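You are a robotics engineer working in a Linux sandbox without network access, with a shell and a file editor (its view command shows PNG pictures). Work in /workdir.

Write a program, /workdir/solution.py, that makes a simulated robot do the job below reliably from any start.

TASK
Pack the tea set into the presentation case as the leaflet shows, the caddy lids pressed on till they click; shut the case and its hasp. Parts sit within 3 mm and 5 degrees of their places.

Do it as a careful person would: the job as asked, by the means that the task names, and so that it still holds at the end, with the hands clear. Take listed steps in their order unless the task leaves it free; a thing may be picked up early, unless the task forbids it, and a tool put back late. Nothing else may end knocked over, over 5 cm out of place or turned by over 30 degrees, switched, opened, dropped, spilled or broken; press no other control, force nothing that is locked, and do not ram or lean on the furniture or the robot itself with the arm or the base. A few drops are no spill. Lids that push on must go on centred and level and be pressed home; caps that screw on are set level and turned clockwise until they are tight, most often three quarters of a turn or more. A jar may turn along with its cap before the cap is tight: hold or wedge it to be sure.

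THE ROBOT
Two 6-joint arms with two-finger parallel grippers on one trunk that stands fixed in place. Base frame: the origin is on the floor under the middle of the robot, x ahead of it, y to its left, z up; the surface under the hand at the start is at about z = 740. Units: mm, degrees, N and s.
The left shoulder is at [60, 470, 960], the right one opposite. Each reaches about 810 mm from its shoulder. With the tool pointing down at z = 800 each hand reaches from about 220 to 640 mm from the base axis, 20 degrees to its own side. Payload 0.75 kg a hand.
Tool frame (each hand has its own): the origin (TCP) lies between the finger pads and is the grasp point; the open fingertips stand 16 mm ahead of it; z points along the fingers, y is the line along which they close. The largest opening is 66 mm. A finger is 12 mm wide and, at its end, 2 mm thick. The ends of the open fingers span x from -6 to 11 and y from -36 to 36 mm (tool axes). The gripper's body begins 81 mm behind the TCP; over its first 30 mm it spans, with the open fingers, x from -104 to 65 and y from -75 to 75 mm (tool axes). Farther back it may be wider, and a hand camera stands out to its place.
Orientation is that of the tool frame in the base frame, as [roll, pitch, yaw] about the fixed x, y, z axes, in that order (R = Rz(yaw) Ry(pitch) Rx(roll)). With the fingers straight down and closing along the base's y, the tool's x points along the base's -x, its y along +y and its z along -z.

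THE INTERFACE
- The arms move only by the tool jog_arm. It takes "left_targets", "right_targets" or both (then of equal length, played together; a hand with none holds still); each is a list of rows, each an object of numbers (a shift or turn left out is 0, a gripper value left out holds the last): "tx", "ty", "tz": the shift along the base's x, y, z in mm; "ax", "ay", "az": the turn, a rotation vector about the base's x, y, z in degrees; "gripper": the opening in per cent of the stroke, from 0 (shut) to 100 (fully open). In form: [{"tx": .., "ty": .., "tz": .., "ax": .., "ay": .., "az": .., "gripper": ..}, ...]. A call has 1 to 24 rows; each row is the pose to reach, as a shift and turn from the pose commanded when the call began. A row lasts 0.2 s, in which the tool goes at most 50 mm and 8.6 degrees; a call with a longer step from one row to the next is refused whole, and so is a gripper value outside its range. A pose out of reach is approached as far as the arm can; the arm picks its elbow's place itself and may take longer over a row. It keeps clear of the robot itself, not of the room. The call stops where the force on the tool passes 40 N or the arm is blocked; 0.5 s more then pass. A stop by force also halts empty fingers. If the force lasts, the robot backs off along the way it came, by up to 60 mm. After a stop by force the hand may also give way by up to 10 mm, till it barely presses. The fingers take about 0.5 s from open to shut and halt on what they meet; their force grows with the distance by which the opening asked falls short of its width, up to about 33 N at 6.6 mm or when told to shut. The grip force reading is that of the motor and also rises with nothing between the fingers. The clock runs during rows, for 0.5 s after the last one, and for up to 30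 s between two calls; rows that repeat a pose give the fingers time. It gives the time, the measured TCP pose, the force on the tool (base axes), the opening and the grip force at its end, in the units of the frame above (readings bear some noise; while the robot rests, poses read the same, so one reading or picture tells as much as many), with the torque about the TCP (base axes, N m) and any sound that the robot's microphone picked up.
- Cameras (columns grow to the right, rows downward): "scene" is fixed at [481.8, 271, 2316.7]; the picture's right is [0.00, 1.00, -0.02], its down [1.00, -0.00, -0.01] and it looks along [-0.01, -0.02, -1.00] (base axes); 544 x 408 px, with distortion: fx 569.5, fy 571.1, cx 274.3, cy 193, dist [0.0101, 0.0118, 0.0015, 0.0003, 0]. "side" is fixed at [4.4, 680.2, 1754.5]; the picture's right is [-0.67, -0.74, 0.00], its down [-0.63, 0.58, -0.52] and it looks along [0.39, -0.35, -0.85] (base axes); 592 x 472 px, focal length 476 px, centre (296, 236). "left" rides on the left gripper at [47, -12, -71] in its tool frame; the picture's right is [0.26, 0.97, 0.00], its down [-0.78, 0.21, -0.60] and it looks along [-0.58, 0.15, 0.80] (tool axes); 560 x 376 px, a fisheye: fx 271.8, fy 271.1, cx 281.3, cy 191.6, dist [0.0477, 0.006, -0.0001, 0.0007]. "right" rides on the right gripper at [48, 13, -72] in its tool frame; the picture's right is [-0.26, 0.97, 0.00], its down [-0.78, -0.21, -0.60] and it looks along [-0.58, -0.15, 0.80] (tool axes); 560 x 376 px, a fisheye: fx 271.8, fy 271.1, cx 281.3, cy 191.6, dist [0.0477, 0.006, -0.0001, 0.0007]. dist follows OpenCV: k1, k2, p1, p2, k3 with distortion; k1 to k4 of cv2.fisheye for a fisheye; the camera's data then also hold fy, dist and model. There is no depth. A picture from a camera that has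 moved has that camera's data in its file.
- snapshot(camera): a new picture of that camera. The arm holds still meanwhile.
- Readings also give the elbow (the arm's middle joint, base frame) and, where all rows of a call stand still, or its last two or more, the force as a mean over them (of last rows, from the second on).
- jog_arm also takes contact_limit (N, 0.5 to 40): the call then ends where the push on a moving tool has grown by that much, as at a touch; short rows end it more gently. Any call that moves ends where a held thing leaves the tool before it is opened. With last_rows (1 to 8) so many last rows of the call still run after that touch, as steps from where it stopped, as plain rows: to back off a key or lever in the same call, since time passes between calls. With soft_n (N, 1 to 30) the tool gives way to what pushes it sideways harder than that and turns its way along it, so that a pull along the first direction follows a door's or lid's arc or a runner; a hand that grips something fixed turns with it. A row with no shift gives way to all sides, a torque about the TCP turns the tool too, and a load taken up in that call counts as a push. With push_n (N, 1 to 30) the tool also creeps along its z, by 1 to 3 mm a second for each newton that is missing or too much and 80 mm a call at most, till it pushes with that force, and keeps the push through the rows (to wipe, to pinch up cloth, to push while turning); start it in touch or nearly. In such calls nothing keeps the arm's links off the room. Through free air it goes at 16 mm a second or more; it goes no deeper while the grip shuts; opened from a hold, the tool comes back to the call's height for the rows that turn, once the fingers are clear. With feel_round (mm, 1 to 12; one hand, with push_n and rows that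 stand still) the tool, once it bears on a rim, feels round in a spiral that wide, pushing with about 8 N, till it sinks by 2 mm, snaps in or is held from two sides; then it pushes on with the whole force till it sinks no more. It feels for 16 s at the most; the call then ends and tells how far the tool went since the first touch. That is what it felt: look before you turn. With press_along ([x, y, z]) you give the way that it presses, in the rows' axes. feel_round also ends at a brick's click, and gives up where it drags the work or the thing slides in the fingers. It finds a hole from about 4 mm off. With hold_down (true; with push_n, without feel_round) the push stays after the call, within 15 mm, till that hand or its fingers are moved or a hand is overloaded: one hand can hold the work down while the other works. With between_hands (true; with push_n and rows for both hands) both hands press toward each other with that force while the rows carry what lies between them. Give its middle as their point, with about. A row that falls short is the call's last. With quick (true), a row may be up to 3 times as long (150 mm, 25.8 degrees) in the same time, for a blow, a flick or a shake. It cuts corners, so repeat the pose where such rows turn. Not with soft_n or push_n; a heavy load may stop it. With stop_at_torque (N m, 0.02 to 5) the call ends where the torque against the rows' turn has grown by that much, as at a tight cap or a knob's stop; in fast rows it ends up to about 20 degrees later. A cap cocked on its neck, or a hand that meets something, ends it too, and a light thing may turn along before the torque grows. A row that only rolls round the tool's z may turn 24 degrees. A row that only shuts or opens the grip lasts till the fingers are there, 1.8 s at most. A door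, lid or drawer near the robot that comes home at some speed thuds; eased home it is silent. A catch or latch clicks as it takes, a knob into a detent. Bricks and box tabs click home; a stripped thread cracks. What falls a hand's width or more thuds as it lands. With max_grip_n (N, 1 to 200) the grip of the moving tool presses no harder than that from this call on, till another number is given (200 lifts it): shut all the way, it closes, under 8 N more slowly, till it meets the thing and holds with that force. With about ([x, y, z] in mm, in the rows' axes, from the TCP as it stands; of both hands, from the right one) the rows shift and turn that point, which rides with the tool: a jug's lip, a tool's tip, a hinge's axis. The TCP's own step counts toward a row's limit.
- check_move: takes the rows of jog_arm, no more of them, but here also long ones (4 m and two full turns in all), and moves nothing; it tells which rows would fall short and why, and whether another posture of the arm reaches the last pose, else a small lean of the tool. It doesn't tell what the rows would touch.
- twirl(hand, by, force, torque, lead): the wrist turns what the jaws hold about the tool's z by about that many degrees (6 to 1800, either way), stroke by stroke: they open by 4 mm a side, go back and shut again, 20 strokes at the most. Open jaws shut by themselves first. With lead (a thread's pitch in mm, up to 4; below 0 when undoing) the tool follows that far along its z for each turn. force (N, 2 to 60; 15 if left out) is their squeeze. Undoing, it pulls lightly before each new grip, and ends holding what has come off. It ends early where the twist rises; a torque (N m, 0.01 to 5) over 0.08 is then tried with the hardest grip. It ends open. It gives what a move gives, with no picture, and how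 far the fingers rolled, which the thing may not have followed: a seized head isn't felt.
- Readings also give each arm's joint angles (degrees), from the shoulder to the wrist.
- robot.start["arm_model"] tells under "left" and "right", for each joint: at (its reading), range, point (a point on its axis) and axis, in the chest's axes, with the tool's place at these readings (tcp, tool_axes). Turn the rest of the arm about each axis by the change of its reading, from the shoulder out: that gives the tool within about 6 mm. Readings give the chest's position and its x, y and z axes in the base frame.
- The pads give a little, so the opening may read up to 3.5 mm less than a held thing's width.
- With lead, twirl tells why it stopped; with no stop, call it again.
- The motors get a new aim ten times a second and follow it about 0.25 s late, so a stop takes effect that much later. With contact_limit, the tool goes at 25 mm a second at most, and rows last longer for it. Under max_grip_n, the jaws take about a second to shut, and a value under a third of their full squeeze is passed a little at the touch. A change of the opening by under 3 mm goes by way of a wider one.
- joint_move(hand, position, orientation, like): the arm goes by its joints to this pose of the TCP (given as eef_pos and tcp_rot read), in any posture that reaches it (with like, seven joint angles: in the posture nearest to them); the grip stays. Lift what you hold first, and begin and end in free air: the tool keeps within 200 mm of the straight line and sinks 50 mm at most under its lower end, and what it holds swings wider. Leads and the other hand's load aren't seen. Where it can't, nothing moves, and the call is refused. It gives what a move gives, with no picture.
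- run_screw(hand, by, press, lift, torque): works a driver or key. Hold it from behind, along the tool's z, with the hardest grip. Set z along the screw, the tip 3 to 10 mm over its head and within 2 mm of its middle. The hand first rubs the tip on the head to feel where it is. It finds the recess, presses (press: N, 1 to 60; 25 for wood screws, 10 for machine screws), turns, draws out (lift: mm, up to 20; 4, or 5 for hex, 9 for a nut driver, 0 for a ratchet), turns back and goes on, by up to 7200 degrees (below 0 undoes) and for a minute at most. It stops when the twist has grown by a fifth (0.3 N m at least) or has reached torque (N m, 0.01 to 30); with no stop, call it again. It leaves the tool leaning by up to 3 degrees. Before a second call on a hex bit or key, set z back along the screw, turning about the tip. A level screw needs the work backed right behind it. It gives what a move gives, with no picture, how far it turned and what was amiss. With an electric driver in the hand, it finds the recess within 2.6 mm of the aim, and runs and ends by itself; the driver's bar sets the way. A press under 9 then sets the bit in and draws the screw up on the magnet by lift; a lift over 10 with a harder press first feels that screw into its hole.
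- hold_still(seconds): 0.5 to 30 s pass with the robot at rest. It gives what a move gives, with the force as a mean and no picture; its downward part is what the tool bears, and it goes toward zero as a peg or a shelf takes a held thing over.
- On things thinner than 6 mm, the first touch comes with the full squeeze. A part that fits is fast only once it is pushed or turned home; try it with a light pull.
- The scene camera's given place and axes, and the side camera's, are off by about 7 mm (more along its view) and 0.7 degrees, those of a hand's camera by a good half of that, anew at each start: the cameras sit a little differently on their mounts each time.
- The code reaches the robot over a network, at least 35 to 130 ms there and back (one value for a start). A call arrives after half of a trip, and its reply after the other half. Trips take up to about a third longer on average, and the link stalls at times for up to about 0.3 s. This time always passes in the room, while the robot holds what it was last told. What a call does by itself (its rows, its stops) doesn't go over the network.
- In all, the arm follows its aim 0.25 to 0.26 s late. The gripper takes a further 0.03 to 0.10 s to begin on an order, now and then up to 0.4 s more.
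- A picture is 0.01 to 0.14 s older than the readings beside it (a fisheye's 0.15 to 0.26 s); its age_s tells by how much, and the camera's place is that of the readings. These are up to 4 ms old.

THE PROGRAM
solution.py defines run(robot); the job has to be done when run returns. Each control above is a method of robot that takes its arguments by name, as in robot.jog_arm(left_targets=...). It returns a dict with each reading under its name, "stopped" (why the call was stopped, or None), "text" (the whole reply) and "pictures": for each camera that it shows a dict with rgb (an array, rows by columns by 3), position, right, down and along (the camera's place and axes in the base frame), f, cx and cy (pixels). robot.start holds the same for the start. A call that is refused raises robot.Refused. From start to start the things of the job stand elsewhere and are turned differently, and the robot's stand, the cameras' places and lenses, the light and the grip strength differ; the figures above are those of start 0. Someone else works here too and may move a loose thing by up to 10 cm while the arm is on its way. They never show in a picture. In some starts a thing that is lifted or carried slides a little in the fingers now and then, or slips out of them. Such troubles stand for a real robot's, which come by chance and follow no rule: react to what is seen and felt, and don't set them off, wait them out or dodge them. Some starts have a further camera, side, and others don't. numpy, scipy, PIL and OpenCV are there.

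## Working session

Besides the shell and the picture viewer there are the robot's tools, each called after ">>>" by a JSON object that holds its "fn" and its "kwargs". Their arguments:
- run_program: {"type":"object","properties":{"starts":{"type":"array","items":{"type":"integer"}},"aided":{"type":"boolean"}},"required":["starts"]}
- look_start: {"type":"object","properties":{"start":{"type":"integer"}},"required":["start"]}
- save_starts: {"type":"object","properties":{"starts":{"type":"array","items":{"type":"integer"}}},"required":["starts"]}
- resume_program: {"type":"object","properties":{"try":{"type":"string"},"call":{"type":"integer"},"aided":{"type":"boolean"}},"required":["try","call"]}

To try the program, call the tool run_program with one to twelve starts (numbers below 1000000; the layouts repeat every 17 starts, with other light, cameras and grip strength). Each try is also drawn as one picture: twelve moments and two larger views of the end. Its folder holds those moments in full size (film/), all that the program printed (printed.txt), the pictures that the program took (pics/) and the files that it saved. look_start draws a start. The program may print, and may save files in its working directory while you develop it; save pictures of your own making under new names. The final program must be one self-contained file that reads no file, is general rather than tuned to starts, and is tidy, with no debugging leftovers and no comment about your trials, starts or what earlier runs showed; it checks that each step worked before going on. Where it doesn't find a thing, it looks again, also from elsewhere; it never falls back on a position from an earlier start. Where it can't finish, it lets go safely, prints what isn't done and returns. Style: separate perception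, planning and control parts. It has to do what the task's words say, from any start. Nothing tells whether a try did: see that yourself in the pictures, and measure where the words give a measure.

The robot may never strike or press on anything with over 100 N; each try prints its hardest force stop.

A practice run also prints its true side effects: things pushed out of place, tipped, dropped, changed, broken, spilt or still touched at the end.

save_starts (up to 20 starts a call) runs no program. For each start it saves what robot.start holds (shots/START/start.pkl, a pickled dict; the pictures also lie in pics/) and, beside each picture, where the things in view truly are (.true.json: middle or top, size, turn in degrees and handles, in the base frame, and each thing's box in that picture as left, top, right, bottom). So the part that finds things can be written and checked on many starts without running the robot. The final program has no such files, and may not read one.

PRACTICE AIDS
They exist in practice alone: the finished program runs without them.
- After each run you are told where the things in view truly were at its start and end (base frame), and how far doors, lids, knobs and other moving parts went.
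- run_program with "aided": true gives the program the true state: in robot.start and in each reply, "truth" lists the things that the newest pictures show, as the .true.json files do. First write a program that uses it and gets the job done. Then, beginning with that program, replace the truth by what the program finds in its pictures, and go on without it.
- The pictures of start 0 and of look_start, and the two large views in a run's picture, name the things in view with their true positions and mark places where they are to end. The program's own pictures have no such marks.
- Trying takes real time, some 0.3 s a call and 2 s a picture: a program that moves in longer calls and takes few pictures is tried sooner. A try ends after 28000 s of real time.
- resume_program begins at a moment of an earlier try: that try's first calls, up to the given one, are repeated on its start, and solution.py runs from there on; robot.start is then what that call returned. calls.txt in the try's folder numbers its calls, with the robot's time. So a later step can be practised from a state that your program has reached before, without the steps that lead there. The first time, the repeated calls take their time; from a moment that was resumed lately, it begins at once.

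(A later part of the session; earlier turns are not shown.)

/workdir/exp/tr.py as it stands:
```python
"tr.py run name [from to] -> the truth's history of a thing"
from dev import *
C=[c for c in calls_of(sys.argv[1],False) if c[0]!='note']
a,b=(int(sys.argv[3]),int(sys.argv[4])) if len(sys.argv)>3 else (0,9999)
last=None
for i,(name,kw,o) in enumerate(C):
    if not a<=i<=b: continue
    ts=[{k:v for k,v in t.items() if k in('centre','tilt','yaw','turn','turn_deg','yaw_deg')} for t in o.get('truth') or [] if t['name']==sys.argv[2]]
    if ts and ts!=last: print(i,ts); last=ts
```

```bash
cd /workdir && grep -n "" runs/034_start6/log.txt | sed -n '/packing the teapot/,$p' | cut -c1-190 | head -64; ./py exp/tr.py 034_start6 infuser 100 260; ./py exp/tr.py 034_start6 teapot 100 260
```

```text
14:== checkpoint 47 packing the teapot t 98.8 cpu 22
15: leg teapot left risk 0.47 lean 0 tilt 0 final
16:   hover #50 teapot merit 0.78 d [-0.6 -0.5 -0.5  0.   0.   1.4] tilt 0.0 {'l': '26/27'} 
17:   hover #52 teapot merit 0.81 d [-0.1 -0.1  0.3 -0.  -0.   0.1] tilt 0.0 {'l': '14/15'} 
18:   reached [0.3 0.4 0.2]
19:   grip [ 0.   0.  -0.2] gap 59.4 width 59.45
20:   put risk 0.19
21:   held #59 teapot merit 0.78 d [ 0.5  0.8 -0.   0.2 -0.2 -0.7] tilt 0.2 {'c': '185/198'} 
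22:   held #61 teapot merit 0.79 d [-0.2  0.2  0.   0.2  0.2 -0.3] tilt 0.6 {'c': '195/205'} 
23:   above [ 0.3  0.1 -0.2] stop 3.7
24:   entered [ 0.3  0.1 23.7] entry 31.0 turn [-0.   0.2  0.1]
25:   lowered [-0.4  0.7  3.5] aim 3.7
26:   left #68 teapot merit 0.79 d [-1.3 -0.6 -0.1  0.2  0.4  0.1] tilt 0.5 {'c': '223/232', 'r': '3/8'} 
27:   judged [-1.1 -0.7 -0.1] tilt 0.5 turned 0.1 aside 1.3 raised 0.1 astride 0.0
28:== checkpoint 68 packing the pitcher t 136.6 cpu 24
29: leg pitcher left risk 0.24 lean 0 tilt 0 final
30:   hover #70 pitcher merit 0.85 d [-0.1 -0.2  0.2  0.  -0.  -5.7] tilt 0.0 {'c': '17/18', 'l': '36/37'} 
31:   hover #72 pitcher merit 0.90 d [-0.  -0.   0.2 -0.   0.  -0. ] tilt 0.0 {'c': '14/15', 'l': '19/20'} 
32:   reached [-0.3 -0.5 -0.1]
33:   grip [-2.3  0.2 -3.3] gap 50.9 width 51.48451443569554
34:   put risk 0.13
35:   held #77 pitcher merit 0.86 d [-0.   1.1  0.1  0.2 -0.  -0. ] tilt 0.6 {'c': '94/102', 'r': '16/20'} 
36:   held #79 pitcher merit 0.86 d [-0.  -0.  -0.  -0.1  0.   0. ] tilt 0.7 {'c': '97/105', 'r': '15/19'} 
37:   above [-0.2  0.7  0.1] stop 1.8
38:   entered [ 1.4 -0.6 23.4] entry 28.0 turn [-0.3 -0.4  0.2]
39:   lowered [0.1 0.8 1.7] aim 1.8
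40:   left #89 pitcher merit 0.88 d [-1.   0.4  1.3  0.8  1.6 -0. ] tilt 1.8 {'c': '131/148', 'r': '23/24'} 
41:   judged [-0.3  0.   1.3] tilt 1.8 turned 0.0 aside 0.3 raised 1.9 astride 0.0
42:== checkpoint 89 packing the infuser t 172.8 cpu 30
43: leg infuser left risk 0.19 lean 0 tilt 0 final
44:   hover #91 infuser merit 0.90 d [ 0.4  0.1 -0.1 -0.   0.  -0. ] tilt 0.0 {'c': '16/21', 'l': '34/35'} 
45:   hover #93 infuser merit 0.83 d [ 0.   0.   0.1 -0.  -0.  -0. ] tilt 0.0 {'c': '8/9', 'l': '30/31'} 
46:   reached [ 0.1  0.  -0. ]
47:   grip [-0.8  0.1 -1.1] gap 45.1 width 45.82608695652174
48:   put risk 0.07
49:   held #101 infuser merit 0.83 d [ 0.9  1.   1.   1.1 -0.7  0. ] tilt 1.5 {'c': '107/122', 'l': '8/16'} 
50:   held #103 infuser merit 0.84 d [-0.  -0.  -0.  -0.1  0.1 -0. ] tilt 0.3 {'c': '96/103', 'l': '5/12'} 
51:   above [-0.   0.  -0.1] stop 6.8
52:   entered [-0.1  0.4 24.7] entry 31.0 turn [0.1 0.1 0.2]
53:   lowered [0.  0.2 6.4] aim 6.8
54:   left #109 infuser merit 0.76 d [-2.1 -0.7  1.  -0.   1.3  0. ] tilt 1.3 {'c': '121/131', 'l': '17/19'} 
55:   judged [-2.2 -1.   1. ] tilt 1.3 turned 0.0 aside 2.5 raised 1.3 astride 1.2
56:== checkpoint 109 packing the infuser t 204.1 cpu 31
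57: leg infuser left risk 0.29 lean 1 tilt 1 final
58:   hover #111 infuser merit 0.84 d [ 0.8  0.1  0.   0.3 -1.6 -0. ] tilt 0.5 {'c': '128/136', 'l': '13/14', 'r': '9/10'} 
59:   hover #113 infuser merit 0.86 d [ 0.1  0.   0.  -0.   0.  -0.2] tilt 0.5 {'c': '96/104', 'l': '4/9'} 
60:   reached [0.  0.3 0.4]
61:   grip [ 0.6  2.1 -1.6] gap 45.0 width 45.82608695652174
62:   put risk 0.07
63:   held #118 infuser merit 0.80 d [ 0.1  0.4  0.1 -0.6  1.   0. ] tilt 1.4 {'c': '123/136', 'l': '10/13'} 
64:   held #120 infuser merit 0.78 d [-0.2 -0.1  0.  -0.1  0.5 -0. ] tilt 0.6 {'c': '118/125', 'l': '5/11'} 
65:   above [-0.2  0.3 -1.6] stop 6.5
66:   entered [-1.4  1.8 20.9] entry 31.0 turn [0.3 0.4 0. ]
67:   centred [ 2.6  3.2 17.8]
68:   lowered [ 4.3  2.2 17.4] aim 6.5
69:   lowered [ 4.5  2.2 17.2] aim 3.0
70:   left #130 infuser merit 0.36 d [-0.   4.9 16.2  0.   0.1  0. ] tilt 0.1 {'c': '145/165', 'l': '13/15'} 
71:!! trouble: the infuser is not seen where it was set down 
72:   case seen [(89440, 100.0)]
73:  stock [] unsure 0 spots 1 missing ['infuser']
74:  stock [] unsure 0 spots 0 missing ['infuser']
75:== checkpoint 163 packing the infuser t 288.2 cpu 40
76:   case seen [(88608, 100.0)]
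77:  stock [('infuser', np.float64(0.54), array([768., 313., 761.]), 95)] unsure 1 spots 4 missing ['infuser']
100 [{'centre': [535.0, 213.0, 836.0], 'yaw': 154.0, 'tilt': 0}]
102 [{'centre': [536.0, 213.0, 823.0], 'yaw': 154.0, 'tilt': 1}]
104 [{'centre': [536.0, 213.0, 818.0], 'yaw': 154.0, 'tilt': 1}]
105 [{'centre': [536.0, 213.0, 808.0], 'yaw': 154.0, 'tilt': 1}]
106 [{'centre': [536.0, 213.0, 790.0], 'yaw': 154.0, 'tilt': 1}]
107 [{'centre': [536.0, 213.0, 785.0], 'yaw': 153.0, 'tilt': 0}]
115 [{'centre': [536.0, 214.0, 785.0], 'yaw': 152.0, 'tilt': 0}]
116 [{'centre': [536.0, 215.0, 816.0], 'yaw': 152.0, 'tilt': 0}]
117 [{'centre': [536.0, 215.0, 834.0], 'yaw': 92.0, 'tilt': 1}]
119 [{'centre': [537.0, 214.0, 824.0], 'yaw': 92.0, 'tilt': 1}]
121 [{'centre': [537.0, 215.0, 817.0], 'yaw': 92.0, 'tilt': 1}]
122 [{'centre': [537.0, 214.0, 817.0], 'yaw': 92.0, 'tilt': 1}]
123 [{'centre': [535.0, 215.0, 805.0], 'yaw': 92.0, 'tilt': 1}]
124 [{'centre': [538.0, 216.0, 802.0], 'yaw': 92.0, 'tilt': 5}]
126 [{'centre': [540.0, 215.0, 802.0], 'yaw': 92.0, 'tilt': 5}]
128 [{'centre': [539.0, 214.0, 802.0], 'yaw': 89.0, 'tilt': 5}]
129 [{'centre': [538.0, 214.0, 863.0], 'yaw': 89.0, 'tilt': 7}]
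131 [{'centre': [543.0, 204.0, 798.0], 'yaw': 90.0, 'tilt': 32}]
100 [{'centre': [536.0, 216.0, 774.0], 'yaw': -89.0, 'tilt': 0}]
107 [{'centre': [537.0, 216.0, 774.0], 'yaw': -89.0, 'tilt': 0}]
115 [{'centre': [536.0, 216.0, 774.0], 'yaw': -89.0, 'tilt': 0}]
116 [{'centre': [536.0, 217.0, 804.0], 'yaw': -89.0, 'tilt': 0}]
117 [{'centre': [537.0, 215.0, 822.0], 'yaw': -149.0, 'tilt': 1}]
119 [{'centre': [538.0, 215.0, 813.0], 'yaw': -148.0, 'tilt': 1}]
121 [{'centre': [539.0, 215.0, 806.0], 'yaw': -149.0, 'tilt': 1}]
122 [{'centre': [538.0, 214.0, 805.0], 'yaw': -148.0, 'tilt': 1}]
123 [{'centre': [537.0, 216.0, 794.0], 'yaw': -149.0, 'tilt': 1}]
124 [{'centre': [539.0, 216.0, 791.0], 'yaw': -149.0, 'tilt': 5}]
125 [{'centre': [539.0, 215.0, 791.0], 'yaw': -149.0, 'tilt': 5}]
126 [{'centre': [540.0, 214.0, 790.0], 'yaw': -149.0, 'tilt': 5}]
128 [{'centre': [539.0, 215.0, 790.0], 'yaw': -151.0, 'tilt': 5}]
129 [{'centre': [538.0, 215.0, 851.0], 'yaw': -151.0, 'tilt': 7}]
131 [{'centre': [540.0, 210.0, 789.0], 'yaw': -147.0, 'tilt': 32}]
```

```bash
cd /workdir && grep -n "teapot m\|judged" runs/034_start8/log.txt | head -12 | cut -c1-170; ./py exp/tr.py 034_start8 teapot; ./py exp/tr.py 034_start8 "presentation case" 60 700 | tail -12; for s in 8 11 12 14; do echo == $s; grep -n -E "thud|blocked|left the tool|stopped|!!|pinched|led 45" runs/034_start$s/log.txt | cut -c1-200; done; ./py exp/to.py 034 | head -4; ./py exp/jt.py 034
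```

```text
28:   hover #79 teapot merit 0.65 d [ 0.9 -1.   0.9 -1.8 -0.5 -0.8] tilt 16.1 {'c': '15/17', 'l': '36/37'} 
29:   hover #81 teapot merit 0.68 d [-0.6  4.1 -0.3  7.3  0.6  1.6] tilt 16.0 {'c': '12/14', 'l': '28/29'} 
33:   held #88 teapot merit 0.78 d [-2.6  3.8  0.3  4.1  4.2 -0.5] tilt 6.4 {'c': '21/22', 'l': '28/31'} 
36:   left #93 teapot merit 0.69 d [ 2.  -1.2  0.8 -0.   0.   0.4] tilt 0.0 {'c': '125/131', 'l': '31/33', 'r': '6/10'} 
39:   hover #95 teapot merit 0.71 d [ 0.1  0.3 -0.2 -0.   0.  -0.2] tilt 0.0 {'c': '161/167', 'l': '47/49'} 
40:   hover #97 teapot merit 0.77 d [ 0.1 -0.3 -0.3 -0.   0.   0.4] tilt 0.0 {'c': '110/118', 'l': '33/36'} 
44:   held #104 teapot merit 0.75 d [ 0.5 -0.7  0.5 -0.4 -0.6 -0.2] tilt 0.8 {'c': '97/107', 'l': '5/12'} 
45:   held #106 teapot merit 0.78 d [-0.  -0.  -0.  -0.   0.  -0.1] tilt 0.1 {'c': '93/104', 'l': '5/10'} 
49:   left #112 teapot merit 0.75 d [-1.5  0.7 -0.7 -0.1  0.5  0.8] tilt 0.5 {'c': '120/129', 'l': '35/46'} 
50:   judged [-1.3  0.7 -0.7] tilt 0.5 turned 0.8 aside 1.5 raised -0.5 astride 0.0
64:   judged [-0.5  1.1  1.2] tilt 0.2 turned 0.0 aside 1.1 raised 1.2 astride 0.0
79:   judged [ 0.6 -0.7  1.2] tilt 1.2 turned 0.0 aside 0.9 raised 1.5 astride 2.3
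0 [{'centre': [278.0, 377.0, 770.0], 'yaw': -99.0, 'tilt': 16}]
84 [{'centre': [275.0, 378.0, 769.0], 'yaw': -100.0, 'tilt': 15}]
85 [{'centre': [275.0, 379.0, 793.0], 'yaw': -100.0, 'tilt': 15}]
86 [{'centre': [239.0, 244.0, 882.0], 'yaw': 135.0, 'tilt': 5}]
87 [{'centre': [307.0, 158.0, 783.0], 'yaw': 134.0, 'tilt': 5}]
89 [{'centre': [310.0, 156.0, 767.0], 'yaw': 135.0, 'tilt': 1}]
90 [{'centre': [311.0, 155.0, 765.0], 'yaw': 135.0, 'tilt': 1}]
91 [{'centre': [311.0, 155.0, 765.0], 'yaw': 135.0, 'tilt': 0}]
100 [{'centre': [311.0, 156.0, 765.0], 'yaw': 135.0, 'tilt': 0}]
101 [{'centre': [311.0, 157.0, 788.0], 'yaw': 135.0, 'tilt': 0}]
102 [{'centre': [520.0, 108.0, 832.0], 'yaw': -90.0, 'tilt': 0}]
103 [{'centre': [520.0, 108.0, 822.0], 'yaw': -90.0, 'tilt': 0}]
105 [{'centre': [520.0, 108.0, 813.0], 'yaw': -90.0, 'tilt': 1}]
107 [{'centre': [520.0, 108.0, 808.0], 'yaw': -90.0, 'tilt': 1}]
108 [{'centre': [519.0, 109.0, 797.0], 'yaw': -90.0, 'tilt': 1}]
109 [{'centre': [519.0, 109.0, 779.0], 'yaw': -90.0, 'tilt': 1}]
110 [{'centre': [520.0, 109.0, 774.0], 'yaw': -89.0, 'tilt': 0}]
154 [{'centre': [520.0, 108.0, 774.0], 'yaw': -87.0, 'tilt': 0}]
193 [{'centre': [521.0, 108.0, 774.0], 'yaw': -86.0, 'tilt': 0}]
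229 [{'centre': [521.0, 109.0, 774.0], 'yaw': -86.0, 'tilt': 0}]
231 [{'centre': [520.0, 109.0, 774.0], 'yaw': -86.0, 'tilt': 0}]
264 [{'centre': [521.0, 110.0, 774.0], 'yaw': -86.0, 'tilt': 0}]
309 [{'centre': [521.0, 111.0, 774.0], 'yaw': -86.0, 'tilt': 0}]
352 [{'centre': [522.0, 111.0, 774.0], 'yaw': -86.0, 'tilt': 0}]
354 [{'centre': [522.0, 111.0, 774.0], 'yaw': -85.0, 'tilt': 0}]
355 [{'centre': [522.0, 112.0, 774.0], 'yaw': -85.0, 'tilt': 0}]
388 [{'centre': [522.0, 111.0, 774.0], 'yaw': -85.0, 'tilt': 0}]
389 [{'centre': [524.0, 113.0, 774.0], 'yaw': -86.0, 'tilt': 0}]
444 [{'centre': [525.0, 114.0, 774.0], 'yaw': -86.0, 'tilt': 0}]
586 [{'centre': [526.0, 114.0, 774.0], 'yaw': -86.0, 'tilt': 0}]
591 [{'centre': [525.0, 114.0, 774.0], 'yaw': -86.0, 'tilt': 0}]
599 [{'centre': [526.0, 114.0, 774.0], 'yaw': -86.0, 'tilt': 0}]
72 [{'centre': [466.0, 18.0, 762.0], 'yaw': -90.0, 'tilt': 0}]
73 [{'centre': [465.0, 18.0, 763.0], 'yaw': -90.0, 'tilt': 0}]
74 [{'centre': [465.0, 18.0, 762.0], 'yaw': -90.0, 'tilt': 0}]
229 [{'centre': [466.0, 19.0, 762.0], 'yaw': -90.0, 'tilt': 0}]
231 [{'centre': [465.0, 20.0, 762.0], 'yaw': -90.0, 'tilt': 0}]
305 [{'centre': [466.0, 20.0, 762.0], 'yaw': -90.0, 'tilt': 0}]
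309 [{'centre': [466.0, 21.0, 762.0], 'yaw': -90.0, 'tilt': 0}]
354 [{'centre': [467.0, 21.0, 762.0], 'yaw': -89.0, 'tilt': 0}]
389 [{'centre': [469.0, 23.0, 762.0], 'yaw': -90.0, 'tilt': 0}]
444 [{'centre': [470.0, 24.0, 762.0], 'yaw': -90.0, 'tilt': 0}]
583 [{'centre': [470.0, 25.0, 762.0], 'yaw': -90.0, 'tilt': 0}]
609 [{'centre': [471.0, 24.0, 762.0], 'yaw': -90.0, 'tilt': 0}]
== 8
402:   pinched 4.0 23.0 [1.3 0.2 1. ]
403:   pinched 0.0 25.3 [0.3 0.8 0.6]
404:   pinched -4.0 25.6 [0.6 0.5 0.6]
417:   led 45 25.4 [-3.9 -0.8 -0.1  0.1 -0.2 -0.1] radial 3.9 [-6.4  9.9  5.3]
== 11
42:!! trouble: the case is not where it was 
402:   pinched 4.0 25.4 [ 0.7 -0.2  0.2]
403:   pinched 0.0 25.7 [ 0.5  0.4 -0.6]
416:   led 45 25.7 [-0.6  0.2  3.9  0.2 -0.4 -0.1] radial 1.0 [-5.6 10.6  8.5]
== 12
461:   pinched 4.0 22.6 [0.8 0.7 1. ]
462:   pinched 0.0 23.5 [1.3 0.3 0.7]
463:   pinched -4.0 25.5 [ 0.5 -0.6  1.2]
464:   pinched -8.0 25.4 [0.3 0.1 0.7]
477:   led 45 25.6 [-3.4  1.8  1.1  0.1  0.   0. ] radial 3.5 [ -5.1 -10.1   4.4]
== 14
227:!! trouble: the saucer cannot be set down as it is held 
396:   pinched 4.0 23.4 [0.  0.2 1.6]
397:   pinched 0.0 25.2 [0.6 0.7 0.9]
398:   pinched -4.0 25.6 [-0.1  0.7 -0.7]
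411:   led 45 25.9 [ 0.7  1.3  3.1  0.4 -0.4  0.1] radial -0.5 [-3.  -3.7  7. ]
034_start11 15 teapot turn 0.0 scoop turn None ['cup 1 2.4 [-0.7  2.2 -0.6] tilt 0', 'cup 4 2.4 [-1.7  1.7 -0.6] tilt 0']
034_start12 15 teapot turn 1.0 scoop turn None ['teapot 2.4 [-2.4  0.3  0.2] tilt 0', 'cup 1 2.4 [-0.8  2.2 -0.6] tilt 0']
034_start14 15 teapot turn 2.0 scoop turn None ['pitcher 2.2 [-2.2 -0.4  0.2] tilt 0', 'red caddy 2.5 [-1.1  2.3  0.2] tilt 0', 'cup 2 3.0 [-1.7  2.4 -0.6] tilt 0']
034_start8 15 teapot turn 4.0 scoop turn None ['infuser 2.9 [0.6 2.8 0.7] tilt 0', 'green caddy 2.4 [-1.7  1.6  0.2] tilt 0', 'cup 3 4.2 [-3.2  2.6 -0.6] tilt 0']
034_start0 174 pitcher  lean 0 d [-2.   1.   1.5] aside 2.2 tilt 0.8 low [-0.9  0.9  1.4] {'c': '93/102', 'r': '13/15'}
034_start11 541 cup 4  lean 0 d [ 2.   0.5 -0.2] aside 2.1 tilt 1.0 low [ 1.2  1.4 -1. ] {'c': '45/54', 'r': '10/28'}
034_start12 211 teapot lid  lean 20 d [-2.9  2.4  4. ] aside 3.8 tilt 3.1 low [ 2.3 -1.5  2.1] {'c': '65/71', 'l': '3/15', 'r': '16/17'}
034_start12 232 teapot lid again lean 17 d [ 0.7 -0.4  2.1] aside 0.8 tilt 3.3 low [ 2.3 -1.7  1.4] {'c': '72/78', 'l': '6/15', 'r': '13/14'}
034_start12 419 saucer 1  lean 0 d [-2.   1.2  3.9] aside 2.4 tilt 3.0 low [-0.3  0.6  2.5] {'c': '47/53', 'l': '10/26'}
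034_start12 437 saucer 1 again lean 3 d [ 0.5 -1.5 -0.2] aside 1.5 tilt 0.7 low [0.2 0.5 1.3] {'c': '52/57', 'l': '13/24'}
034_start12 478 saucer 3  lean 30 d [ 0.  -2.1  2.8] aside 2.1 tilt 3.1 low [-0.5  0.3  3.1] {'c': '49/57'}
034_start12 556 cup 2 again lean 9 d [-0.4  1.8  0.4] aside 1.9 tilt 0.8 low [-0.8  1.3 -0.2] {'c': '43/51', 'l': '11/12', 'r': '11/12'}
034_start12 577 cup 3  lean 0 d [-1.5 -2.2  0. ] aside 2.7 tilt 0.5 low [-1.6 -0.9 -0.4] {'c': '44/51'}
034_start12 595 cup 3 again lean 0 d [-0.4 -2.9  0.1] aside 2.9 tilt 0.1 low [ 0.  -1.   0.7] {'c': '45/50'}
034_start12 614 cup 3 again lean 0 d [-0.2 -1.6  0.4] aside 1.6 tilt 1.2 low [-0.1  0.5 -0.4] {'c': '44/49'}
034_start14 102 pitcher  lean 20 d [-0.6  2.   0.9] aside 2.1 tilt 0.3 low [0.1 0.1 1.5] {'c': '84/96'}
034_start14 145 sieve  lean 40 d [-1.5  1.5 -1.4] aside 2.1 tilt 0.3 low [-0.1  0.2  2.5] {'c': '97/101'}
034_start14 166 teapot lid  lean 20 d [ 1.4 -2.   3.4] aside 2.4 tilt 0.7 low [ 1.3 -1.   1.4] {'c': '128/136', 'l': '15/16'}
034_start14 190 teapot lid again lean 21 d [-0.5 -1.   1.1] aside 1.1 tilt 1.4 low [-0.8 -0.1  1.2] {'c': '137/146', 'l': '16/17'}
034_start14 440 saucer 3  lean 0 d [-1.9 -1.2  2.9] aside 2.3 tilt 2.2 low [-1.  -0.7  1.1] {'c': '59/71'}
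034_start14 460 saucer 4  lean 11 d [-1.3  2.2  3.2] aside 2.6 tilt 0.8 low [-0.4  0.6  3. ] {'c': '29/38', 'r': '63/66'}
034_start14 538 cup 3  lean 2 d [-1.1 -1.8  0.2] aside 2.1 tilt 0.7 low [-0.  -0.6  1.3] {'c': '44/50', 'r': '7/8'}
034_start14 557 cup 4  lean 34 d [-0.2  2.1  0.9] aside 2.1 tilt 0.6 low [0.1 0.4 1.4] {'c': '51/58', 'r': '22/37'}
034_start6 109 infuser  lean 0 d [-2.2 -1.   1. ] aside 2.5 tilt 1.3 low [0.  0.2 6.4] {'c': '96/103', 'l': '5/12'}
034_start8 527 cup 3  lean 10 d [1.3 1.7 0.3] aside 2.1 tilt 0.7 low [0.1 0.8 0.4] {'c': '32/37', 'l': '15/16'}
034_start8 569 scoop  lean 10 d [2.  1.4 0.3] aside 2.5 tilt 0.9 low [1.4 0.6 1.9] {'c': '19/21', 'l': '18/19'}
teapot       6 rms case, aside, servo, vision [1.4 1.4 1.  1.3]
pitcher      6 rms case, aside, servo, vision [1.5 1.5 1.  1.2]
infuser      5 rms case, aside, servo, vision [1.6 1.6 1.1 1.8]
sieve        4 rms case, aside, servo, vision [1.6 1.6 0.7 1.3]
teapot lid   6 rms case, aside, servo, vision [2.1 2.1 2.  3. ]
red caddy    4 rms case, aside, servo, vision [1.2 1.2 1.1 1.7]
green caddy  4 rms case, aside, servo, vision [0.8 0.8 1.  1.3]
saucer       17 rms case, aside, servo, vision [1.7 1.7 0.8 1.6]
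cup          19 rms case, aside, servo, vision [1.8 1.8 1.2 1.4]
scoop        4 rms case, aside, servo, vision [1.5 1.5 0.9 1.3]
```

```bash
cd /workdir; wc -l src/*.py; cat build; cat src/p_job.py
```

```text
   168 src/a_base.py
    99 src/b_arm.py
    65 src/c_colour.py
   209 src/d_edges.py
   164 src/e_shapes.py
   213 src/e_turned.py
   111 src/f_layout.py
   160 src/g_calibration.py
    69 src/h_eyes.py
   213 src/i_world.py
   124 src/j_eyes.py
   253 src/j_find.py
   104 src/j_track.py
   148 src/k_plan.py
   293 src/l_grasp.py
   122 src/l_haul.py
    41 src/l_places.py
    61 src/l_shut.py
   174 src/m_control.py
   160 src/n_rig.py
   233 src/o_handle.py
    81 src/o_shut.py
   130 src/p_job.py
  3395 total
#!/bin/bash
cd /workdir; cat src/*.py "$@" > solution.py; python3 -m py_compile solution.py && wc -l solution.py


# ======================================================================
# The job
# ======================================================================

MISHAPS = (Trouble, ValueError, IndexError, cv2.error)


class Job:
    """Does the steps in their order, and recovers from what goes wrong in them."""

    def __init__(self, robot):
        self.rig = Rig(robot)
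        self.world, self.handler = self.rig.world, Handler(self.rig)
        self.inspected = False

    def work(self):
        world, hauler, closer = self.world, Hauler(self.rig), Closer(self.rig)
        self.insist('finding the parts', lambda: world.parts, self.rig.take_stock)
        self.insist('turning the case toward the robot', lambda: any(part.place for part in world.parts) or hauler.is_done(), hauler.step, 16)
        for _ in range(3):
            for place in PLACES:
                self.insist('packing the ' + place.name, lambda: world.packed(place), lambda: self.fill(place), 12)
            self.insist('checking the parts', lambda: self.inspected or self.open_places(), self.inspect)
            if self.inspected:
                break
        else:
            raise Trouble('parts keep leaving their places')
        self.insist('shutting the lid', lambda: not world.lid_angle, closer.lower_lid)
        self.insist('shutting the hasp', lambda: world.hasp_shut, closer.push_hasp)
        self.insist('clearing the hands', lambda: all(map(self.rig.is_parked, self.rig.arms)), self.rig.park_both)

    def open_places(self):
        return [place for place in PLACES if not self.world.packed(place)]

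    def insist(self, what, is_done, step, tries=4):
        """Repeats a step till it is done; after each mishap it recovers first."""
        mishap = None
        for _ in range(tries):
            try:
                if mishap:
                    self.recover(mishap)
                    mishap = None
                if is_done():
                    return
                checkpoint(self, what)  #DEV
                step()
            except MISHAPS as raised:
                mishap = raised
                print('%s: %s' % (what, mishap))
                dev_trouble(mishap)  #DEV
        if mishap or not is_done():
            raise Trouble(what + ' has failed')

    def recover(self, mishap):
        """Frees the hands, and looks again at whatever may have moved."""
        rig, lost = self.rig, mishap.part if isinstance(mishap, Lost) else None
        self.world.parts = [part for part in self.world.parts if part is not lost]
        for arm in rig.arms:
            if arm.load is lost:
                arm.carry(None, None)
            if not rig.is_parked(arm):
                if not arm.load:
                    arm.set_gap(min(arm.gap + 8.0, FULL_GAP))
                if arm.pose[2, 3] < TABLE_Z + 130.0:
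                    arm.follow([shifted(arm.pose, 40.0 * UP) if arm.load else backed_off(arm.pose, 50.0)], CREEP, free=False)
        if lost:
            return rig.take_stock()
        rig.get_bearings()
        for arm in rig.arms:
            if arm.load:
                self.handler.put(arm, LegPlanner(rig, arm.load).way_down(arm))

    def fill(self, place):
        """Carries a part one leg toward the place; what has fallen into the case comes first."""
        world = self.world
        loose = [part for part in world.parts if not part.place]
        fallen = [part for part in loose if world.over_case(part.middle)]
        parts = [part for part in fallen or loose if part.shape is place.shape]
        if fallen and not parts:
            part, leg = fallen[0], LegPlanner(self.rig, fallen[0]).fetch()
            if not leg:
                raise Trouble('no way is found to take the %s out' % part.shape.name)
        elif parts:
            part, leg = plan_leg(self.rig, parts, world.target_at(place))
        else:
            return self.rig.take_stock()
        say(' leg', place.name, leg.arm.side, 'risk %.2f' % leg.risk, 'lean %.0f' % lean_of(part.T @ leg.grasp), 'tilt %.0f' % part.tilt, 'final' if leg.target.place else leg.target.T[:3, 3])  #DEV
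        self.handler.carry(part, leg)

    def inspect(self):
        """Looks at each part that lies uppermost in the case, and closer at one that seems to be off its place."""
        rig, world = self.rig, self.world
        parts = [world.packed(place) for place in PLACES if not any(other.base is place for other in PLACES)]
        tops = np.array([apply(part.T, UP * part.shape.height) for part in parts])
        views = rig.survey(tops)

        def sits(part, views):
            seen = see_packed(world, views, part, part.place)
            say('   inspected', part.place.name, 'merit %.2f' % seen.merit, len(views))  #DEV
            return seen.merit > SEEN and world.is_seated(seen, part.place, 2.0)

        for part, top in zip(parts, tops):
            if not sits(part, [view for view, _ in best_sights(world, views, top, 2)]) and not sits(part, rig.close_looks(top)):
                raise Lost(part, 'has left its place')
        self.inspected = True

    def give_up(self, reason):
        """Sets down what is held, clears the hands, and says what is not done."""
        for _ in range(3):
            try:
                self.recover(reason)
                self.rig.park_both()
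                break
            except MISHAPS as raised:
                reason = raised
        left = ['the %s is not packed' % place.name for place in self.open_places()]
        left += ['the lid is not shut'] * bool(self.world.lid_angle) + ['the hasp is not shut'] * (not self.world.hasp_shut)
        print('Not done: %s.' % '; '.join(left or ['the hands are not clear']))


def run(robot):
    job = Job(robot)
    try:
        job.work()
        print('The tea set is packed; the case and its hasp are shut.')
    except Trouble as trouble:
        print('Giving up: %s.' % trouble)
        job.give_up(trouble)
```

```bash
cd /workdir; cat src/o_handle.py
```

```text
# ======================================================================
# Control: taking parts and setting them down
# ======================================================================

LIGHT_GRIP, FIRM_GRIP = 12.0, 32.0
GRIP_FORCES = {TEAPOT: 20.0, PITCHER: 20.0, **dict.fromkeys((RED_CADDY, GREEN_CADDY) + CADDY_LIDS, FIRM_GRIP)}
SEEN = 0.45


class Handler:
    """Carries parts, one leg at a time."""

    def __init__(self, rig):
        self.rig, self.world, self.eyes = rig, rig.world, rig.eyes

    def carry(self, part, leg):
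        if self.take(part, leg):
            self.put(leg.arm, leg.target)

    def take(self, part, leg):
        """Picks the part up, unless a close look shows that the grasp has to be planned anew."""
        arm, shape = leg.arm, part.shape
        ahead = apply(inverse(leg.grasp), shape.body)
        clear = min(21.0 - ahead[np.abs(ahead[:, 0]) < 16.0, 2].min(), HOVER)
        self.rig.travel(arm, backed_off(part.T @ leg.grasp, HOVER), opening(shape, OPEN_PLAY))
        if not self.is_in_place(arm, part):
            return False
        arm.follow([backed_off(part.T @ leg.grasp, clear)], rest=2)
        if not self.is_in_place(arm, part):
            arm.back_off(HOVER - clear)
            return False
        if not arm.reach_in(part.T @ leg.grasp, clear):
            raise Lost(part, 'cannot be reached as it was seen')
        arm.set_gap(0.0, max_grip_n=GRIP_FORCES.get(shape, LIGHT_GRIP))
        say('   grip', arm.miss(part.T @ leg.grasp), 'gap', arm.gap, 'width', shape.width)  #DEV
        if not shape.width - 6.0 < arm.gap < shape.width + 3.0:
            raise Lost(part, 'is not between the fingers')
        hold = inverse(arm.pose) @ part.T
        hold[1, 3] -= apply(hold, UP * shape.grip[0])[1]
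        sunk = max(float(self.world.ground(part.middle)) - part.T[2, 3], 0.0) if part.tilt < 35 else 0.0
        arm.carry(part, hold)
        arm.clicked = False
        arm.follow([shifted(arm.pose, UP * (24.0 + sunk))], CREEP, free=False)
        return True

    def is_in_place(self, arm, part):
        """Looks at the part, and tells whether it is near enough to where it was for its grasp to stay good."""
        shape, view = part.shape, self.eyes.look(arm)
        seen = see_again(self.world, view, part)
        dev_view('hover', view, seen, part)  #DEV
        if seen.merit < SEEN:
            raise Lost(part, 'is not where it was')
        if shape.round:
            seen.T = pose(seen.T[:3, 3], turn_onto(part.T[:3, 2], seen.T[:3, 2]) @ part.T[:3, :3])
        change, part.T = difference(seen.T, part.T), seen.T
        return norm(change[:3]) < 7.0 and norm(change[3:]) < 9.0

    def put(self, arm, target):
        """Sets the arm's load down at the target; tells the world where it has come to rest."""
        for attempt in range(6):
            seat = self.line_up(arm, target, attempt)
            if self.enter(arm, seat, target) and self.bring_home(arm, seat, target):
                return self.let_go(arm, target, seat)
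            self.world.calibration.loosen('case', (2.0, 2.0, 0.7))
            arm.follow([shifted(seat, UP * (target.entry + 10.0))], CREEP, free=False)
        raise Trouble('the %s does not go into its place' % arm.load.shape.name)

    def aim(self, arm, target):
        """The tool's pose with the load on the target, as a function that follows what further looks reveal."""
        part, world = arm.load, self.world
        target = world.target_at(target.place) if target.place else target
        risks, poses = LegPlanner(self.rig, part).place_risks(arm, target, inverse(arm.hold)[None])
        say('   put risk %.2f' % risks.min())  #DEV
        if not np.isfinite(risks.min()):
            raise Trouble('the %s cannot be set down as it is held' % part.shape.name)
        rest = poses[risks.argmin(), 0] @ arm.hold
        in_case = inverse(world.case) @ rest
        return lambda: (world.case @ in_case if target.place else rest) @ inverse(arm.hold)

    def line_up(self, arm, target, attempt):
        """Brings the load just over the target; gives the tool's pose with the load seated."""
        part, seat = arm.load, self.aim(arm, target)
        if not attempt:
            self.rig.travel(arm, shifted(seat(), UP * (target.entry + 20.0)))
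        for looks in range(5):
            before, hold = seat(), arm.hold
            view = self.eyes.look(arm)
            dev_view('held', view, part, Part(part.shape, arm.pose @ hold))  #DEV
            if target.place and 'case' in view.astray:
                raise Trouble('the case is not where it was')
            change = difference(seat(), before)
            if norm(change[3:]) > 7.0:
                seat = self.aim(arm, target)
                self.rig.travel(arm, shifted(seat(), UP * (target.entry + 20.0)))
            elif not target.place or (looks or attempt) and norm(change[:3]) < 2.5:
                break
            else:
                arm.follow([shifted(seat(), UP * (target.entry + 8.0))], CREEP, rest=2)
        return seat()

    def enter(self, arm, seat, target):
        """Takes the load past the rim of its place; tells whether it has gone in, as far as its height can tell."""
        foot, stop = arm.hold[:3, 3], stop_height(arm, target)
        path = way_in(self.rig, arm, seat, target)
        arm.follow(path[:1], CREEP, rest=2)
        arm.settle(path[0], 0.9 if target.place else 2.5, foot, 4)
        say('   above', arm.miss(path[0], foot), 'stop %.1f' % stop)  #DEV
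        if not target.place:
            return True
        arm.follow(path[1:], (2.5, 2.5), free=False, rest=2)
        say('   entered', arm.miss(seat, foot), 'entry', target.entry, 'turn', difference(arm.pose, seat)[3:])  #DEV
        passed = max(target.entry - 4.0, stop + 1.5)
        if arm.height_over(seat) > passed:
            arm.descend(seat, max(target.entry - 9.0, stop - 0.5), 1000.0)
        return arm.height_over(seat) < passed

    def bring_home(self, arm, seat, target):
        """Takes the load the rest of its way down; tells whether it may be let go."""
        if target.place and arm.load.shape in CADDY_LIDS:
            return self.press_home(arm, seat)
        foot, stop = arm.hold[:3, 3], stop_height(arm, target)
        if target.place and target.place.base and norm(arm.miss(seat, foot)[:2]) > 1.2:
            arm.settle(shifted(seat, UP * (stop + 3.0)), 0.9, foot, 2)
            say('   centred', arm.miss(seat, foot))  #DEV
        if arm.height_over(seat) > stop + 1.5:
            arm.descend(seat, stop, stop + 2.0)
        return True

    def press_home(self, arm, seat):
        """Presses a caddy's lid down, harder and harder, till it clicks or goes astray; tells whether it has clicked."""
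        inward = -bearing(arm.linkage.azimuth(seat[:3, 3]))
        for depth in (1.0, 8.0, 16.0, 25.0, 35.0):
            if not arm.clicked:
                arm.follow([shifted(seat, depth * (0.25 * inward - UP))], (5.0, 4.0), free=False, rest=3)
            miss = arm.miss(seat, arm.hold[:3, 3])
            say('   pressed', depth, miss, arm.force, arm.clicked)  #DEV
            if arm.clicked or norm(miss[:2]) > 5.0 or not -3.5 < miss[2] < (4.5 if depth > 1.0 else 7.0):
                break
        arm.follow([arm.pose], CREEP, free=False, rest=2)
        self.world.calibration.loosen('case', (2.0, 2.0, 0.7))
        return arm.clicked

    def let_go(self, arm, target, seat):
        """Opens the fingers, backs off, and sees how the part has come to rest."""
        part, place, world = arm.load, target.place, self.world
        T, gap = seat @ arm.hold, opening(part.shape, RELEASE_PLAY)
        for _ in range(3):
            arm.set_gap(gap)
            if arm.gap > gap - 3.5:
                break
            say('   wedged', arm.gap, arm.height_over(seat))  #DEV
            arm.set_gap(0.0)
            arm.follow([shifted(arm.pose, 3.0 * UP)], CREEP, free=False, rest=2)
        arm.carry(None, None)
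        part.T, part.place = T if place else world.dropped(part.shape, T), place
        arm.back_off()
        if place:
            world.calibration.loosen('case', (0.7, 0.7, 0.25))
        view = self.eyes.look(arm)
        seen = see_packed(world, [view], part, place) if place else see_again(world, view, part)
        dev_view('left', view, seen, part)  #DEV
        if seen.merit < SEEN:
            part.place = None
            raise Lost(part, 'is not seen where it was set down')
        part.T, part.tries = seen.T, part.tries + bool(place)
        if place and part.shape not in CADDY_LIDS and not world.is_seated(part, place, 0.3 * (part.tries - 1)):
            part.place = None
        elif place:
            part.T = pose([*part.middle[:2], place.T[2, 3] + TABLE_Z], turn_z(heading(part.T[:3, 0])))


class Hauler:
    """Slides the case round to face the robot."""

    def __init__(self, rig):
        self.rig, self.world, self.handler = rig, rig.world, Handler(rig)

    def is_done(self):
        return is_handy(self.world) and not stranded(self.rig, self.world.case)

    def step(self):
        """Moves a part out of the case's way, or the case away from such a part, or else pulls the case along its way."""
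        way, blockers = way_round(self.world)
        blockers += [part for part in stranded(self.rig, self.world.case if is_handy(self.world) else way[-1])
                     if part not in blockers]
        say(' way', [(*T[:2, 3].round().tolist(), round(heading(T[:3, 0]))) for T in way[::4]], [p.shape.name for p in blockers])  #DEV

        def keep_out(points, radius):
            return np.min([case_clearance(way, points + UP * height).min(0) for height in (10.0, 55.0)], 0) < radius + 26.0

        if blockers:
            legs = {part: LegPlanner(self.rig, part).fetch(keep_out) for part in blockers}
            part = min(blockers, key=lambda part: legs[part].risk if legs[part] else np.inf)
            way = way_aside(self.world, part)
            if legs[part] and (legs[part].risk < RISKY or len(way) < 2):
                return self.handler.carry(part, legs[part])
        self.pull(way)

    def check_case(self, arm):
        if 'case' in self.rig.eyes.look(arm).astray:
            raise Trouble('the case is not where it was')

    def pull(self, way):
        haul, world = plan_haul(self.rig, way), self.world
        arm = haul.arm
        say(' haul', arm.side, haul.width, haul.grasp[:2, 3], 'lean %.0f' % lean_of(haul.grasp), len(haul.way), '%.2f' % haul.merit)  #DEV
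        self.rig.travel(arm, backed_off(world.case @ haul.grasp, HOVER), haul.width + OPEN_PLAY)
        self.check_case(arm)
        arm.follow([backed_off(world.case @ haul.grasp, 20.0)], rest=2)
        self.check_case(arm)
        if not arm.reach_in(world.case @ haul.grasp, 20.0):
            raise Trouble('the case cannot be reached as it was seen')
        arm.set_gap(0.0, max_grip_n=200.0)
        say('   grip', arm.miss(world.case @ haul.grasp), 'gap', arm.gap)  #DEV
        if abs(arm.gap - haul.width) > 6.0:
            raise Trouble('the case is not between the fingers')
        grasp, before = inverse(world.case) @ arm.pose, world.landmarks()
        goal = haul.way[-1] @ grasp
        arm.follow(haul.way @ grasp, (12.0, 3.0), free=False, rest=2)
        say('   pulled', difference(arm.pose, goal), arm.gap)  #DEV
        lag = np.clip(difference(goal, arm.pose) * vec(1, 1, 0, 0, 0, 1), -12.0, 12.0)
        arm.follow([moved(goal, 1.6 * lag)], (6.0, 2.0), free=False, rest=2)
        say('   pulled', difference(arm.pose, goal), arm.gap)  #DEV
        arm.follow([arm.pose], free=False)
        world.calibration.set_landmark('case', arm.pose @ inverse(grasp))
        world.follow(before)
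        case = world.case  #DEV
        arm.set_gap(haul.width + OPEN_PLAY)
        arm.back_off()
        self.rig.get_bearings()
        say('   case', world.case[:2, 3], heading(world.case[:3, 0]), 'slip', difference(world.case, case))  #DEV
```

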